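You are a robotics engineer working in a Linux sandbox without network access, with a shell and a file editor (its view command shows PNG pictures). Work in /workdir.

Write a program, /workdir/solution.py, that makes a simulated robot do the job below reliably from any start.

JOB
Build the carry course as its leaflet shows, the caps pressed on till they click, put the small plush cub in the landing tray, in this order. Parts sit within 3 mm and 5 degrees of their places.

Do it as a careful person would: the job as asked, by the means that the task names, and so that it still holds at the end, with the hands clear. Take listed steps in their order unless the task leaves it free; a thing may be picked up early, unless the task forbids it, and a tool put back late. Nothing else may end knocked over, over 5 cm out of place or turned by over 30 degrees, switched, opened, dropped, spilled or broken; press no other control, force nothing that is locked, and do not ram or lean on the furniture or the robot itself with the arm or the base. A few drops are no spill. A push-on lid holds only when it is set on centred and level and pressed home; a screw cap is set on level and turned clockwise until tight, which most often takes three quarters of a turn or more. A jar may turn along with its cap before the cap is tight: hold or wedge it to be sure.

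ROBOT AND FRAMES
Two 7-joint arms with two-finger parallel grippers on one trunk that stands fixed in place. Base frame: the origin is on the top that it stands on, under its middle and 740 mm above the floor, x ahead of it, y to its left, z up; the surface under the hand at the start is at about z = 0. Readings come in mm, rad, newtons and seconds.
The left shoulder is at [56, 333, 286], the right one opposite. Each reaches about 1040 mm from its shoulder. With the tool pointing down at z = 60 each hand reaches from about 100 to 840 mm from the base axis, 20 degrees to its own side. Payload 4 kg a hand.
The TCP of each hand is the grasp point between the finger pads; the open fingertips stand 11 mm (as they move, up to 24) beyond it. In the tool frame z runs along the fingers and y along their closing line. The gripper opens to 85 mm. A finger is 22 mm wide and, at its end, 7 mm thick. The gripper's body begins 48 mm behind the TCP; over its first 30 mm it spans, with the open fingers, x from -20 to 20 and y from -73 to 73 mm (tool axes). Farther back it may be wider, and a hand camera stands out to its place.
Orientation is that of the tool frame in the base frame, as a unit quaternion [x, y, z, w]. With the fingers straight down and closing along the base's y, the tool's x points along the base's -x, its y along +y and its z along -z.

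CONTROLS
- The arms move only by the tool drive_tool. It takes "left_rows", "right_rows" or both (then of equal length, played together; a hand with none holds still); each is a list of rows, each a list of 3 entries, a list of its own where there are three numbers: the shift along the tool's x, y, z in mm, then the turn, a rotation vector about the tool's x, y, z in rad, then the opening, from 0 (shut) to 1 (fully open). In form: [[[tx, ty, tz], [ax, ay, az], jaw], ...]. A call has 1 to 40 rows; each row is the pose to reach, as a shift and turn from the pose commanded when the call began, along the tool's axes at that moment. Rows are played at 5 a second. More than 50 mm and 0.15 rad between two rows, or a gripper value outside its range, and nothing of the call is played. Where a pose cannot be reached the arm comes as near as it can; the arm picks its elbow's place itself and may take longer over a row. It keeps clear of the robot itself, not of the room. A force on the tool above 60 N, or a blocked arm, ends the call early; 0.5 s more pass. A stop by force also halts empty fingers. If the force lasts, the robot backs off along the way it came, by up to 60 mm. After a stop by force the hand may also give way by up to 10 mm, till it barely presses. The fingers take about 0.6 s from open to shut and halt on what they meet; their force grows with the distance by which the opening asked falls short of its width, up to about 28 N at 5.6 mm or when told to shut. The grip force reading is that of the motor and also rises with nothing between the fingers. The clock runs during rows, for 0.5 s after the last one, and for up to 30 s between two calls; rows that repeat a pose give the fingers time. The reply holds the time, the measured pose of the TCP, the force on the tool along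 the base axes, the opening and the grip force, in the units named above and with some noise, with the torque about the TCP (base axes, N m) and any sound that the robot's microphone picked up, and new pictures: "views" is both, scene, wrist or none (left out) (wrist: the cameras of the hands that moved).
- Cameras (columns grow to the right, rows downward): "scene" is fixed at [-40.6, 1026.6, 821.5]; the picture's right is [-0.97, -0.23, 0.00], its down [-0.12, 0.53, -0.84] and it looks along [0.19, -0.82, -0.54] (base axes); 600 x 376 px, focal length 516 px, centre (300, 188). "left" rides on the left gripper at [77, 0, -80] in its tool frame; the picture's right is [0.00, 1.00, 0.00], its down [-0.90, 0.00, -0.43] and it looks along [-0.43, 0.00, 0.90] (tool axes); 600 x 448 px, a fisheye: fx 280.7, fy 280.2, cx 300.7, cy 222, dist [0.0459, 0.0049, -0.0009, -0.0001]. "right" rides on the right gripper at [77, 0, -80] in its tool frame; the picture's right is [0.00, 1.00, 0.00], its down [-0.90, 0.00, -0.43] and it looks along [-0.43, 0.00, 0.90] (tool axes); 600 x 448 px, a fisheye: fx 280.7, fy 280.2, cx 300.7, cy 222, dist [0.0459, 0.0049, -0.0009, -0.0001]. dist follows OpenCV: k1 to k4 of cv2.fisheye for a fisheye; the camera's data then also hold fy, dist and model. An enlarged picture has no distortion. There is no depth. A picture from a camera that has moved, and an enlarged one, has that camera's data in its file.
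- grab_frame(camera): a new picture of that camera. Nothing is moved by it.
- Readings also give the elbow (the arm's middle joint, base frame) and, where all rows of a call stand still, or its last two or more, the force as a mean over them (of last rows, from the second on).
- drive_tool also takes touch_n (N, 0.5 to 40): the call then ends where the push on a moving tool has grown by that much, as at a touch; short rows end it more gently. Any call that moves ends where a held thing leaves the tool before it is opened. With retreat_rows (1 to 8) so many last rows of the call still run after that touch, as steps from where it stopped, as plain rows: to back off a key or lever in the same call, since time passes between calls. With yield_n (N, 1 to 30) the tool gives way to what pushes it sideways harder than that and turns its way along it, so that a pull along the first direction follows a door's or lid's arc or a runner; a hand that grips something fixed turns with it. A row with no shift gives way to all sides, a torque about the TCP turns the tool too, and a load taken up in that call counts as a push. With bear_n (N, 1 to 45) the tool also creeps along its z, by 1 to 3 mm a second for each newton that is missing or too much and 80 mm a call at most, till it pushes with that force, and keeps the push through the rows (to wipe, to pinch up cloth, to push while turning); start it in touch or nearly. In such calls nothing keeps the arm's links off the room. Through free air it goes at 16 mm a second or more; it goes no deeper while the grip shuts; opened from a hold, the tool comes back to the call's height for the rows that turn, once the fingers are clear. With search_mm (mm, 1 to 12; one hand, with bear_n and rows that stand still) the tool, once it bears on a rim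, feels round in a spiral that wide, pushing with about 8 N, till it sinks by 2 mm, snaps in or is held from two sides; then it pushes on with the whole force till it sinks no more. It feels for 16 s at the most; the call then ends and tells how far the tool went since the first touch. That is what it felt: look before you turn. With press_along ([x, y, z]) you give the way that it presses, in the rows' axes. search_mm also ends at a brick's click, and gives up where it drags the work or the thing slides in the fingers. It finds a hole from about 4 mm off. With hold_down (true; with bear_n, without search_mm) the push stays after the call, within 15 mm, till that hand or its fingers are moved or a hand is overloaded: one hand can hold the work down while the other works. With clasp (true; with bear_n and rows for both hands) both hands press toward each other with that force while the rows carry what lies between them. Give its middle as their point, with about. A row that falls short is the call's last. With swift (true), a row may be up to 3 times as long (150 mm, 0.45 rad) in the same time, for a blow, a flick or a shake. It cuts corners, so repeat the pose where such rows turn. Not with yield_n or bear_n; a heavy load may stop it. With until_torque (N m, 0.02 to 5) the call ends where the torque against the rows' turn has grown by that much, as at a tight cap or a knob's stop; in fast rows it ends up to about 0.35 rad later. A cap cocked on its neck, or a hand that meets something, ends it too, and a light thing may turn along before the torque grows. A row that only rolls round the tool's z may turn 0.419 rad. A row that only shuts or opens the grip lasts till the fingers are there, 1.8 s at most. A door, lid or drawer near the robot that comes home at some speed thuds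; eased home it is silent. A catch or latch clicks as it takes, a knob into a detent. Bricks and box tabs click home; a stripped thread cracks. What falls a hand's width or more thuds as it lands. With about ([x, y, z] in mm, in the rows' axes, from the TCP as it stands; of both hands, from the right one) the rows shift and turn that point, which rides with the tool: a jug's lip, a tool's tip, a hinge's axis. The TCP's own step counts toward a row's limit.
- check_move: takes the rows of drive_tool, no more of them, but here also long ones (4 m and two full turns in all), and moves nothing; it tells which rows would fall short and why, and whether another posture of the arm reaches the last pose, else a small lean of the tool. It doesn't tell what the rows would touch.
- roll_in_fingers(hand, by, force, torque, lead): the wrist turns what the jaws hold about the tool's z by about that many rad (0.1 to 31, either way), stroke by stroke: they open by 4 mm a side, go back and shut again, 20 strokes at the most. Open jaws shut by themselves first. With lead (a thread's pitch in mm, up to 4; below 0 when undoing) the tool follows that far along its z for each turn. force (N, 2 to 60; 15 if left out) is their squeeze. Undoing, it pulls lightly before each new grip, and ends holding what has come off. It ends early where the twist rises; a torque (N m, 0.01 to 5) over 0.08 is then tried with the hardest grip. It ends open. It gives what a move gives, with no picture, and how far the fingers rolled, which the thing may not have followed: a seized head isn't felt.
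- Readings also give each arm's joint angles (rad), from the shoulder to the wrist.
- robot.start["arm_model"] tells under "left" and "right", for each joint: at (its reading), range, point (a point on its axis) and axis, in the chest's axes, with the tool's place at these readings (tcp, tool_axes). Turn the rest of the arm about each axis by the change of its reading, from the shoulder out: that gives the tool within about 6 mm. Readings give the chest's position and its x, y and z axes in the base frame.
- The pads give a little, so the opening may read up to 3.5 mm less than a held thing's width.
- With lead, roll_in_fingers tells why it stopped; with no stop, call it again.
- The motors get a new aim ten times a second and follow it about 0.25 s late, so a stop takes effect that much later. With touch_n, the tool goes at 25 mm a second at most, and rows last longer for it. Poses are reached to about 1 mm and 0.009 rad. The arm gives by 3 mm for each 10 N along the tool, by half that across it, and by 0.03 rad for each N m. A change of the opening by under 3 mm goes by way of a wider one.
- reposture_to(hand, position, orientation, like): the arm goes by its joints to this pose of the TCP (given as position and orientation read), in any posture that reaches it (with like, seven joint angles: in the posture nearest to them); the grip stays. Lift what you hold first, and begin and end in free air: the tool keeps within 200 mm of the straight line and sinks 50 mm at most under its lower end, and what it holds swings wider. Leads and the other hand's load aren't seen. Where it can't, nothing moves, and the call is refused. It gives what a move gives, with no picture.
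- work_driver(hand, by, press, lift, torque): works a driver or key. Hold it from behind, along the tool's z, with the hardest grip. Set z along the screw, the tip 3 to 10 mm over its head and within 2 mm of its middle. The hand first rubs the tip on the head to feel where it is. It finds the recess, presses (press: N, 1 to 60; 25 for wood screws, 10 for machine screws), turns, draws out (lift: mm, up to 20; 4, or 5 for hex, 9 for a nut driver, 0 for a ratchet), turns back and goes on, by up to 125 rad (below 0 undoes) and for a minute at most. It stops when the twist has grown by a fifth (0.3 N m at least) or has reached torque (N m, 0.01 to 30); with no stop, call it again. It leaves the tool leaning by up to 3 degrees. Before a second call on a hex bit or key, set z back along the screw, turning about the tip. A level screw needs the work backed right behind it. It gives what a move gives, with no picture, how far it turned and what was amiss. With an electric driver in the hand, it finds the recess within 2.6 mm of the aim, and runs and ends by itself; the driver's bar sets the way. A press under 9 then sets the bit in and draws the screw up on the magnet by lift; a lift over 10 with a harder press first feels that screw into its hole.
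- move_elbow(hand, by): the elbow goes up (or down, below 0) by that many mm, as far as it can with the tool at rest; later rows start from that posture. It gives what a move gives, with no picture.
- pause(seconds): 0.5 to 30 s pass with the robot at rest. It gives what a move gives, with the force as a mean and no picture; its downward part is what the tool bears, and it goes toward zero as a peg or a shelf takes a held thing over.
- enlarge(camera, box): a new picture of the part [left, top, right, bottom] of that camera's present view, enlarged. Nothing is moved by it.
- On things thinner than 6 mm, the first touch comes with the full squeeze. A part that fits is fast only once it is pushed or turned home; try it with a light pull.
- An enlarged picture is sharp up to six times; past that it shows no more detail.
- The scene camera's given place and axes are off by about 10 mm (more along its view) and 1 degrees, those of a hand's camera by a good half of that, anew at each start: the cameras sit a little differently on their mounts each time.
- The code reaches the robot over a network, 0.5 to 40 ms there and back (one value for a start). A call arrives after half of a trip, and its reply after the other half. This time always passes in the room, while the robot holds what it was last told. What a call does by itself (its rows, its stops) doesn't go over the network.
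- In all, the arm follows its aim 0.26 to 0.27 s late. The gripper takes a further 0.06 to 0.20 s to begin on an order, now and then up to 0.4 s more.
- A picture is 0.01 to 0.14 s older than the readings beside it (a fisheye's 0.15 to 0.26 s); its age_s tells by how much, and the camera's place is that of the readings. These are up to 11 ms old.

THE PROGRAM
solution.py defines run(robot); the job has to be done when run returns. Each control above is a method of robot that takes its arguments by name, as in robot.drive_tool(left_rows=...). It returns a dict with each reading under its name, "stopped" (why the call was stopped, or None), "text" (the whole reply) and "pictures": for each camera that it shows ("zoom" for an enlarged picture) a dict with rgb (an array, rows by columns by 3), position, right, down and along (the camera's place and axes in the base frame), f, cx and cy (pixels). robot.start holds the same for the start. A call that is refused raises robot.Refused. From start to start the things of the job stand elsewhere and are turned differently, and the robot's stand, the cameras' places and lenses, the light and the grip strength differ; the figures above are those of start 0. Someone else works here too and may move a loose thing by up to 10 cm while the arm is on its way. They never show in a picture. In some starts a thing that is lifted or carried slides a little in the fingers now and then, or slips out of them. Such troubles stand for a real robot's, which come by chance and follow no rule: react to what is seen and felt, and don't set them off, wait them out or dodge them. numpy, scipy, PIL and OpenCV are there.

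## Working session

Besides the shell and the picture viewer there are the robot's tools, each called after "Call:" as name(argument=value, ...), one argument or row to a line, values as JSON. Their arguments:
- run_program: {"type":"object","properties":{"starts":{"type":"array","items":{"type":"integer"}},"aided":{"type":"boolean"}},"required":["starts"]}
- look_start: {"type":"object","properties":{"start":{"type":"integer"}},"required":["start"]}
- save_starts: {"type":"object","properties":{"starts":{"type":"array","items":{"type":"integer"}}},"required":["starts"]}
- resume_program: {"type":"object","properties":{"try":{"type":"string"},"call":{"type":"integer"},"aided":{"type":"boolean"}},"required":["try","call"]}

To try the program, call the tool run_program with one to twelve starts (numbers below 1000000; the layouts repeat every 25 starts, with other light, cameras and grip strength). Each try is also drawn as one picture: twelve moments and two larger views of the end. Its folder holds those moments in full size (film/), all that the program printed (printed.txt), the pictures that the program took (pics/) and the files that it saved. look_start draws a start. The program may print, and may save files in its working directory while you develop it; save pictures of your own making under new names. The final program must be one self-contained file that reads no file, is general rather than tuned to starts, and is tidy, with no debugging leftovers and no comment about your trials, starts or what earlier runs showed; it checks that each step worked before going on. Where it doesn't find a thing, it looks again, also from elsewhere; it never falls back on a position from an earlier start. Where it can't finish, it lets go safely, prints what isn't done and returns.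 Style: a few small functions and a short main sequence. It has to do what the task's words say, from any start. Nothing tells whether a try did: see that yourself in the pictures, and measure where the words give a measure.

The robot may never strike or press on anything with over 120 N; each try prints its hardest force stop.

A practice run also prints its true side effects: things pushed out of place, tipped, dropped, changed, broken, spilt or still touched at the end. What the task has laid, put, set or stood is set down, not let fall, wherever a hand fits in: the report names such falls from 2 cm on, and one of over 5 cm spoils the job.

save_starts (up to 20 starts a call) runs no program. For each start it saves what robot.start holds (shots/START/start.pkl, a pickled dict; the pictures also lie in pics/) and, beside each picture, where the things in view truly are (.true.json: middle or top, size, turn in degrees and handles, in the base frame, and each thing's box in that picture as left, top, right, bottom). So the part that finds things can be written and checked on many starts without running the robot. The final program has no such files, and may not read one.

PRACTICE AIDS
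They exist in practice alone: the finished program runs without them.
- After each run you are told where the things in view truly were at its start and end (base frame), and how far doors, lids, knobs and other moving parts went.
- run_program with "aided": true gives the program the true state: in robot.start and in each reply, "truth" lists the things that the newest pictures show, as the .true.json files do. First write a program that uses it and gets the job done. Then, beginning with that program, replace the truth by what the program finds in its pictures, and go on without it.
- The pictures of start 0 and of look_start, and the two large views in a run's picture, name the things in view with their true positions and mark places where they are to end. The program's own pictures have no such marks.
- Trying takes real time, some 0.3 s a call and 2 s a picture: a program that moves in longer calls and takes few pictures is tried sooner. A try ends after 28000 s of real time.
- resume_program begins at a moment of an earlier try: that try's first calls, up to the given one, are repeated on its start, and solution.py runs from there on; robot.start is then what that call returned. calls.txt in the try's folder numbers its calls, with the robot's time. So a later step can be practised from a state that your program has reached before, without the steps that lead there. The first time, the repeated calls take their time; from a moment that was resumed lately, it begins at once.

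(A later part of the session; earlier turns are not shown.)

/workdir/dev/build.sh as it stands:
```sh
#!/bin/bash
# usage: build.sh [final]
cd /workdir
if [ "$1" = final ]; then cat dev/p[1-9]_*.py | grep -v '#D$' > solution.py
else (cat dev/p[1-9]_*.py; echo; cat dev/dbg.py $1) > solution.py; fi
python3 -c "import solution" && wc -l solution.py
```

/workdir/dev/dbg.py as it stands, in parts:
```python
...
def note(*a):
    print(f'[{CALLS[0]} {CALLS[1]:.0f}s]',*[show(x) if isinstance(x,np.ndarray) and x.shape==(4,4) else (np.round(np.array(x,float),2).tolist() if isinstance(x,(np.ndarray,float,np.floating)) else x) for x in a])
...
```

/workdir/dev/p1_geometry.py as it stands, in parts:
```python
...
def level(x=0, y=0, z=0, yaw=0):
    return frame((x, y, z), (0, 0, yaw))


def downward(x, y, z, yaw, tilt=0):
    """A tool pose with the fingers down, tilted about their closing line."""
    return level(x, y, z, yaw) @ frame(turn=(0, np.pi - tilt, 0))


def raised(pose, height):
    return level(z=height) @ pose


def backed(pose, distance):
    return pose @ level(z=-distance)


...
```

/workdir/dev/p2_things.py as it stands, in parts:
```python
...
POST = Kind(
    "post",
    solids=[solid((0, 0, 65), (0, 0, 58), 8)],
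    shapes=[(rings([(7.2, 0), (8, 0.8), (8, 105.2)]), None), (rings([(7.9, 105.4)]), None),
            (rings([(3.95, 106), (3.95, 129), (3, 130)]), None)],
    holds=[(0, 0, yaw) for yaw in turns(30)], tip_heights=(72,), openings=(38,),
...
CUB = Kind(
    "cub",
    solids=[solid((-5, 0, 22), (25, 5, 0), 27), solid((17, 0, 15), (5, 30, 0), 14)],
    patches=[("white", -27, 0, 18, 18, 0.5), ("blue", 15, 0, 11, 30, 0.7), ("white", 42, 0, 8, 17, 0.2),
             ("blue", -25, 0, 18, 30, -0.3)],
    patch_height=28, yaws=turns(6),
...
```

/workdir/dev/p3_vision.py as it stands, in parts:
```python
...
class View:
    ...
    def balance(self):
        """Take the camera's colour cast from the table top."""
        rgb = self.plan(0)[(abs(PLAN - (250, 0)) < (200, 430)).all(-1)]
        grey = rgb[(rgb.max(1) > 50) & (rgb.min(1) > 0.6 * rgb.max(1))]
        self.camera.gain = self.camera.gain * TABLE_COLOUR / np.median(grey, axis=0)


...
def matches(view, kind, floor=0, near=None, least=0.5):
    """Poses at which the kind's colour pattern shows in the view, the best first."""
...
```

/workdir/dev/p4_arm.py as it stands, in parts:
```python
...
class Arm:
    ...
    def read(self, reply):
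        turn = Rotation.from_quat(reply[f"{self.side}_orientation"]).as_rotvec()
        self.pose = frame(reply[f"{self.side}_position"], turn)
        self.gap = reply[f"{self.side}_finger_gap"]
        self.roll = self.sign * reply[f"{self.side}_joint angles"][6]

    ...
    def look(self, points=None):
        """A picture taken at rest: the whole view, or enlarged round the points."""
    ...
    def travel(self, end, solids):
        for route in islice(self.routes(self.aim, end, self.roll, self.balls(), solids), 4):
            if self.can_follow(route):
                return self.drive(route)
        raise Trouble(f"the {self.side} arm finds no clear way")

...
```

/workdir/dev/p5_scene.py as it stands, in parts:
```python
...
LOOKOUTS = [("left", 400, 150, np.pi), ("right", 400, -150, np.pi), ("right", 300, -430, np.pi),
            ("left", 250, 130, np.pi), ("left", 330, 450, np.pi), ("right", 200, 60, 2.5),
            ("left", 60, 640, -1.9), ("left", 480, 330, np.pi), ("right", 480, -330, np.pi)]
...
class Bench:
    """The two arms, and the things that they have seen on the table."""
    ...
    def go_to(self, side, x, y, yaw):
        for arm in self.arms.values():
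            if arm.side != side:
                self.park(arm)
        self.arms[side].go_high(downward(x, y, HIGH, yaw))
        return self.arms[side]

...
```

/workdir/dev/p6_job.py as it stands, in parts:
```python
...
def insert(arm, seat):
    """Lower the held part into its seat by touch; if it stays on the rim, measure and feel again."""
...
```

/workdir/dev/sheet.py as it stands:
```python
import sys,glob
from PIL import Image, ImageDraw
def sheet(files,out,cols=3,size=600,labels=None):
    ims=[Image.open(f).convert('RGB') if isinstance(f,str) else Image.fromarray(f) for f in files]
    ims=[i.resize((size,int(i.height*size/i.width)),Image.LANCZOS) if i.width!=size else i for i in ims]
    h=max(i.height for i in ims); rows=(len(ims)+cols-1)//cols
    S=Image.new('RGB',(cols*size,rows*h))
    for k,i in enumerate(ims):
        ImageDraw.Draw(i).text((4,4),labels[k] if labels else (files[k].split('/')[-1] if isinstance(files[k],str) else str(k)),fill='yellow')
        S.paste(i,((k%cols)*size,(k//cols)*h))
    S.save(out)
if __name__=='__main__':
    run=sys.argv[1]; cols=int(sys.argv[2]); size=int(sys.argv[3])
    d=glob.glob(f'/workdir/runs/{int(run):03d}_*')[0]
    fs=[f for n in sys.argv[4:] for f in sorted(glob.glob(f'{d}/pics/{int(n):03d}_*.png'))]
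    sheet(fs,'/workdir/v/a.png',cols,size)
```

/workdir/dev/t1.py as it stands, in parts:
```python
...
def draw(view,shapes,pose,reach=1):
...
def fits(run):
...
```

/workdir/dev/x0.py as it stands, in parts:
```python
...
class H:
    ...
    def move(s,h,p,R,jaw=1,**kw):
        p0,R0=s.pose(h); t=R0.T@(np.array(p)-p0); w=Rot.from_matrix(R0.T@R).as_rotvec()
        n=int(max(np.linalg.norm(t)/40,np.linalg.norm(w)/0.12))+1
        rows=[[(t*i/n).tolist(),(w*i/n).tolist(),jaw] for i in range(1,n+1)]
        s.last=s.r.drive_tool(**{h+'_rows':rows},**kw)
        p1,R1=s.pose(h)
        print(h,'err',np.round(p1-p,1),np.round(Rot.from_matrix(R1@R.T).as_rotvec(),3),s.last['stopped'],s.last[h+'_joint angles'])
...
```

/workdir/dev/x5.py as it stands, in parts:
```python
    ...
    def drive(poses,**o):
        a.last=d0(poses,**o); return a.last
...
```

View /workdir/v/a.png

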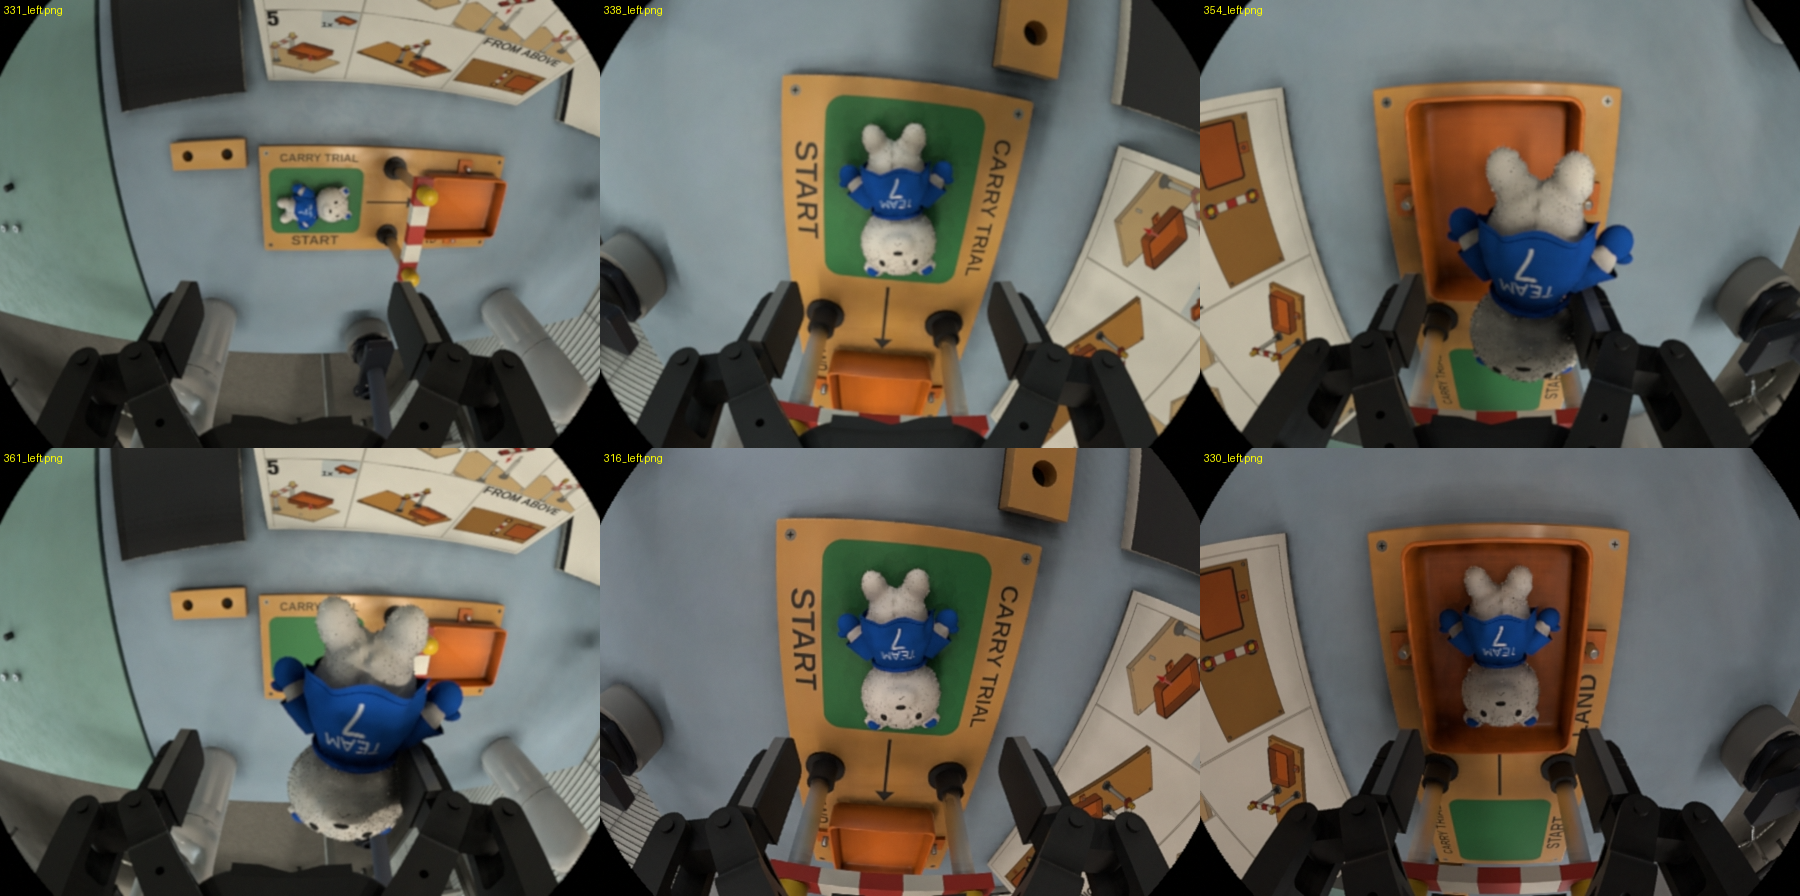

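```bash
cd /workdir; cat > dev/x6.py <<'E'
def run(robot):
    b=Bench(robot); a=b.go_to(*LOOKOUTS[0])
    v=a.look(); v.balance()
    cub=next(matches(v,CUB,16)); note(cub)
    def op(o):
        a.opening=o; r=a.drive([a.aim]*2); note(o,r['left_finger_gap'],r['left_grasp_force'],r['left_force'])
    for x,tip,gaps in ((-8,5,(60,50,44,38,32,26)),(-8,5,(32,)),(-8,5,(20,)),(-25,8,(60,50,44,38,32,26))):
        P=cub@backed(downward(x,0,tip+10,np.pi),14)
        a.travel(backed(P,85),[]); cub=next(matches(a.look(),CUB,16)); note(cub)
        P=cub@backed(downward(x,0,tip+10,np.pi),14)
        a.move(backed(P,60)); a.move(P,touch_n=4)
        for o in gaps: op(o)
        a.move(raised(P,40),10); a.look()
        a.move(level(x=-30)@raised(P,140),40); a.move(raised(P,60),40); a.look(); op(a.opening)
        a.move(raised(P,2),touch_n=7); op(66); a.move(backed(P,85),12); op(85)
    a.look()
E
dev/build.sh dev/x6.py
```

```text
962 solution.py
```

Call:
run_program(
  starts=[0],
)

```text
start 0: the program ran to its end; ended at 127 s after 95 calls; force stops 0; side effects: none; picture: runs/011_start0/film.png
truly, at the start (base frame, mm): hurdle post middle [400.0, 322.0, 69.0], turned -90.0 degrees; hurdle post middle [400.0, 258.0, 69.0], turned -90.0 degrees; striped crossbar middle [83.0, 141.0, 6.0], turned -121.0 degrees; landing tray middle [283.0, -396.0, 17.0], turned -175.0 degrees; post cap middle [297.0, 323.0, 11.0], turned -62.0 degrees; post cap middle [449.0, 68.0, 11.0], turned 142.0 degrees; small plush cub middle [320.0, 122.0, 36.0]; landing tray top [283.0, -396.0, 4.0], turned -175.0 degrees; course leaflet middle [601.0, -17.0, 133.0], turned -91.0 degrees; black lab book middle [630.0, 340.0, 7.0], turned -87.0 degrees
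truly, at the end (base frame, mm): hurdle post middle [400.0, 322.0, 69.0], turned -90.0 degrees; hurdle post middle [400.0, 258.0, 69.0], turned -90.0 degrees; striped crossbar middle [83.0, 141.0, 6.0], turned -121.0 degrees; landing tray middle [283.0, -396.0, 17.0], turned -175.0 degrees; post cap middle [297.0, 323.0, 11.0], turned -62.0 degrees; post cap middle [449.0, 68.0, 11.0], turned 142.0 degrees; small plush cub middle [313.0, 121.0, 36.0]; landing tray top [283.0, -396.0, 4.0], turned -175.0 degrees; course leaflet middle [601.0, -17.0, 133.0], turned -91.0 degrees; black lab book middle [630.0, 340.0, 7.0], turned -87.0 degrees
[0 0s] (318.0,129.0,16.0 y96.0 t0.0)
[0 0s] (321.0,123.0,16.0 y102.0 t0.0)
[0 0s] 60 60.5 0.0 [0.5, -0.8, -0.5]
[0 0s] 50 50.6 0.0 [0.4, 0.3, 0.8]
[0 0s] 44 40.5 0.6 [-0.3, 0.0, 0.3]
[0 0s] 38 36.9 0.6 [-0.5, -0.1, 0.0]
[0 0s] 32 29.5 2.1 [-0.1, 0.0, 0.2]
[0 0s] 26 25.2 1.9 [0.2, 0.2, 1.4]
[0 0s] 26 25.2 2.7 [-0.5, -0.6, -0.4]
[0 0s] 66 65.6 0.1 [-0.5, 0.1, 0.5]
[0 0s] 85 85.3 0.1 [0.8, -0.3, 0.5]
[0 0s] (318.0,123.0,16.0 y102.0 t0.0)
[0 0s] 32 32.2 1.2 [0.0, -1.8, 0.7]
[0 0s] 32 32.2 1.5 [-0.5, -0.2, -0.1]
[0 0s] 66 66.3 0.0 [-0.3, 0.2, 0.6]
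[0 0s] 85 85.1 0.1 [0.1, 0.2, -0.1]
[0 0s] (315.0,120.0,16.0 y102.0 t0.0)
[0 0s] 20 21.1 4.2 [0.4, 0.2, 0.8]
[0 0s] 20 21.1 3.9 [0.0, 0.2, -0.2]
[0 0s] 66 66.1 0.1 [-0.4, 0.5, -0.6]
[0 0s] 85 85.2 0.1 [-0.4, 0.1, 0.9]
[0 0s] (312.0,120.0,16.0 y102.0 t0.0)
[0 0s] 60 59.9 0.1 [-0.5, 0.4, 0.3]
[0 0s] 50 50.3 0.1 [0.1, 0.1, -0.4]
[0 0s] 44 40.5 0.7 [0.1, 1.2, 0.2]
[0 0s] 38 36.8 0.8 [0.0, -0.4, 0.4]
[0 0s] 32 29.7 2.4 [0.0, 0.3, -0.5]
[0 0s] 26 24.7 3.6 [-0.1, 0.2, 0.5]
[0 0s] 26 24.7 3.4 [-0.6, -0.4, 0.0]
[0 0s] 66 65.9 0.1 [0.4, -0.2, -0.5]
[0 0s] 85 85.4 0.1 [0.5, 0.6, -0.1]
```

```bash
cd /workdir; cat runs/011_start0/printed.txt; python3 - <<'E'
import sys,glob; sys.path.insert(0,'dev')
from sheet import sheet
a=sorted(glob.glob('runs/011_start0/pics/*left.png'))[2:]
sheet(a,'v/a.png',3,480)
E
```

```text
[0 0s] (318.0,129.0,16.0 y96.0 t0.0)
[0 0s] (321.0,123.0,16.0 y102.0 t0.0)
[0 0s] 60 60.5 0.0 [0.5, -0.8, -0.5]
[0 0s] 50 50.6 0.0 [0.4, 0.3, 0.8]
[0 0s] 44 40.5 0.6 [-0.3, 0.0, 0.3]
[0 0s] 38 36.9 0.6 [-0.5, -0.1, 0.0]
[0 0s] 32 29.5 2.1 [-0.1, 0.0, 0.2]
[0 0s] 26 25.2 1.9 [0.2, 0.2, 1.4]
[0 0s] 26 25.2 2.7 [-0.5, -0.6, -0.4]
[0 0s] 66 65.6 0.1 [-0.5, 0.1, 0.5]
[0 0s] 85 85.3 0.1 [0.8, -0.3, 0.5]
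[0 0s] (318.0,123.0,16.0 y102.0 t0.0)
[0 0s] 32 32.2 1.2 [0.0, -1.8, 0.7]
[0 0s] 32 32.2 1.5 [-0.5, -0.2, -0.1]
[0 0s] 66 66.3 0.0 [-0.3, 0.2, 0.6]
[0 0s] 85 85.1 0.1 [0.1, 0.2, -0.1]
[0 0s] (315.0,120.0,16.0 y102.0 t0.0)
[0 0s] 20 21.1 4.2 [0.4, 0.2, 0.8]
[0 0s] 20 21.1 3.9 [0.0, 0.2, -0.2]
[0 0s] 66 66.1 0.1 [-0.4, 0.5, -0.6]
[0 0s] 85 85.2 0.1 [-0.4, 0.1, 0.9]
[0 0s] (312.0,120.0,16.0 y102.0 t0.0)
[0 0s] 60 59.9 0.1 [-0.5, 0.4, 0.3]
[0 0s] 50 50.3 0.1 [0.1, 0.1, -0.4]
[0 0s] 44 40.5 0.7 [0.1, 1.2, 0.2]
[0 0s] 38 36.8 0.8 [0.0, -0.4, 0.4]
[0 0s] 32 29.7 2.4 [0.0, 0.3, -0.5]
[0 0s] 26 24.7 3.6 [-0.1, 0.2, 0.5]
[0 0s] 26 24.7 3.4 [-0.6, -0.4, 0.0]
[0 0s] 66 65.9 0.1 [0.4, -0.2, -0.5]
[0 0s] 85 85.4 0.1 [0.5, 0.6, -0.1]
```

View /workdir/v/a.png

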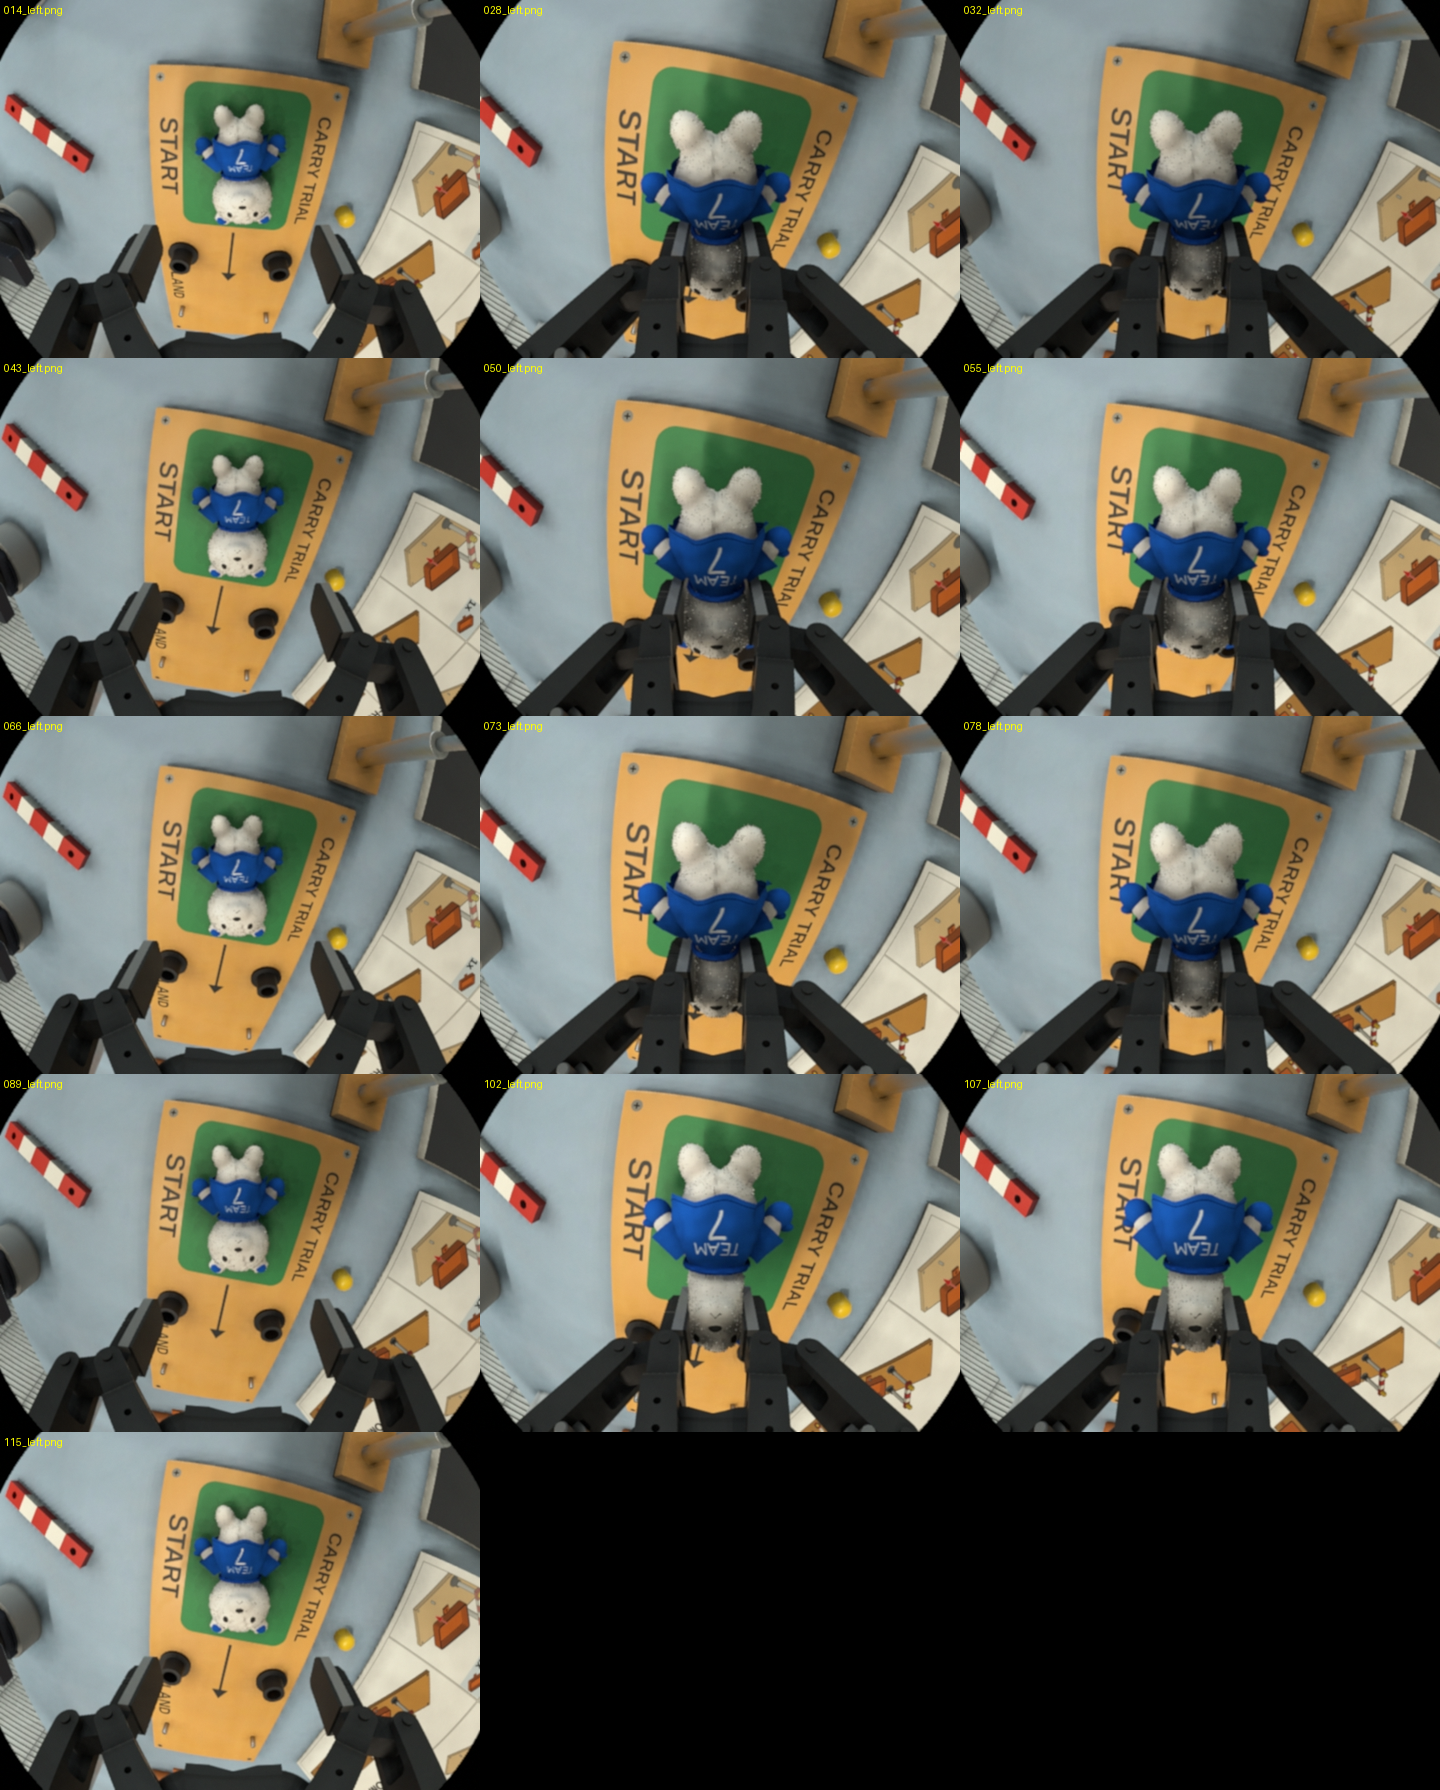

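```bash
cd /workdir; tail -12 runs/009_start4/printed.txt | cut -c1-200; tail -8 runs/009_start4/calls.txt | cut -c1-700
```

```text
[81 118s] sight cap (450.4,293.0,0.0 y-3.2 t0.0) 0.86
[81 118s] sight cap (404.1,387.3,0.0 y2.2 t0.0) 1.0
[81 118s] sight cub (321.0,126.0,16.0 y96.0 t0.0) 1
[81 118s] offers [('right', 27, np.float64(2.6)), ('left', 60, np.float64(0.6))]
[82 118s] chosen left 0.57 (400.6,326.6,100.0 y180.0 t0.0) (262.0,0.5,112.0 y119.7 t0.0) 38
[87 126s] measure post (400.6,326.6,4.0 y90.0 t0.0) -> (400.0,326.9,4.0 y88.2 t0.0) 0.25
[92 134s]    drive left {'touch_n': 4} [400.6, 328.0, 97.8] F [-0.8, 0.0, 0.0] gap 38.6  
[94 135s] measure post (400.0,326.9,4.0 y90.0 t0.0) -> (400.4,326.3,4.0 y85.3 t0.0) 0.25
[95 136s] gripped (400.9,324.9,98.0 y-180.0 t0.7) 16.0 1.35
[100 142s] measure post (263.2,-3.7,75.2 y29.6 t0.7) -> (262.1,-3.3,69.8 y29.6 t2.9) 0.4
the left arm did not get through: None; trying again
Stopped: the left arm did not get through: None. Not done: post, crossbar, cap, cap, tray, cub
94 134.8 s enlarge
95 135.8 s drive_tool
96 138.0 s drive_tool
97 138.0 s check_move
98 140.9 s drive_tool
99 142.1 s drive_tool
100 142.1 s enlarge
101 143.2 s drive_tool
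```

```bash
cd /workdir; cat > solution.py <<'E'
def run(robot):
    print(robot.start['text'])
    robot.grab_frame(camera='left')
E
```

```text
(no output)
```

Call:
resume_program(
  try="009_start4",
  call=101,
)

```text
start 4: the program ran to its end; ended at 143 s after 1 calls; force stops 0; side effects: none; picture: runs/012_start4/film.png
truly, at the start (base frame, mm): hurdle post middle [400.0, 322.0, 69.0], turned -90.0 degrees; hurdle post middle [400.0, 258.0, 69.0], turned -90.0 degrees; striped crossbar middle [257.0, 326.0, 6.0], turned 88.0 degrees; landing tray middle [300.0, -400.0, 17.0], turned 81.0 degrees; post cap middle [449.0, 292.0, 11.0], turned -12.0 degrees; post cap middle [402.0, 386.0, 11.0], turned 167.0 degrees; small plush cub middle [320.0, 122.0, 36.0]; landing tray top [300.0, -400.0, 4.0], turned 81.0 degrees; black lab book middle [630.0, 340.0, 7.0], turned -87.0 degrees; course leaflet middle [612.0, -20.0, 133.0], turned -88.0 degrees
truly, at the end (base frame, mm): hurdle post middle [300.0, -57.0, 24.0], turned 66.0 degrees; hurdle post middle [378.0, 0.0, 81.0], turned -60.0 degrees; striped crossbar middle [257.0, 326.0, 6.0], turned 88.0 degrees; landing tray middle [300.0, -400.0, 17.0], turned 81.0 degrees; post cap middle [449.0, 292.0, 11.0], turned -12.0 degrees; post cap middle [402.0, 386.0, 11.0], turned 167.0 degrees; small plush cub middle [320.0, 122.0, 36.0]; landing tray top [300.0, -400.0, 4.0], turned 81.0 degrees; course leaflet middle [612.0, -20.0, 133.0], turned -88.0 degrees
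time: 142.5
left_position: [264.4, -3.0, 142.1]
left_orientation: [0.865, -0.501, -0.02, -0.004]
left_force: [0.1, -0.4, 0.3]
left_ft_torque: [-0.03, 0.0, -0.01]
left_finger_gap: 0.3
left_grasp_force: 29.4
left_joint angles: [0.799, 0.45, -0.284, 1.895, 0.145, 0.855, -0.108]
left_elbow: [191.0, 200.2, 664.2]
right_position: [290.2, -480.0, 349.9]
right_orientation: [1.0, 0.002, 0.001, 0.001]
right_force: [0.5, -1.0, 1.0]
right_ft_torque: [-0.05, 0.01, 0.02]
right_finger_gap: 85.3
right_grasp_force: 0.1
right_joint angles: [-0.733, -0.086, -0.136, 1.801, -0.01, 1.422, 0.602]
right_elbow: [28.0, -310.9, 704.0]
left joints allow a turn about the tool's z of: [4.189, -4.014]
chest position: [0.1, -0.0, 285.8]
chest axes: [[1.0, 0.0, 0.0], [0.0, 1.0, 0.0], [0.0, 0.0, 1.0]]
```

```bash
cd /workdir; python3 - <<'E'
exec(open('dev/t1.py').read())
G=[e for e in fits('009_start4') if e['kind']=='post']
ims=[draw(e['views']()[0],POST.shapes,e['out'][0]) for e in (G[2],G[-2],G[-1])]
a=ims+sorted(glob.glob('runs/009_start4/film/*.png'))[-1:]+sorted(glob.glob('runs/012_start4/film/*.png'))[-1:]+sorted(glob.glob('runs/012_start4/pics/*left.png'))[-1:]
sheet(a,'v/a.png',3,600)
E
ls runs/012_start4/*
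```

```text
runs/012_start4/calls.txt
runs/012_start4/film.png
runs/012_start4/printed.txt
runs/012_start4/solution.py

runs/012_start4/film:
00_0s.png
01_18s.png
02_29s.png
03_41s.png
04_54s.png
05_67s.png
06_79s.png
07_91s.png
08_103s.png
09_116s.png
10_133s.png
11_143s.png

runs/012_start4/pics:
124_left.json
124_left.png
```

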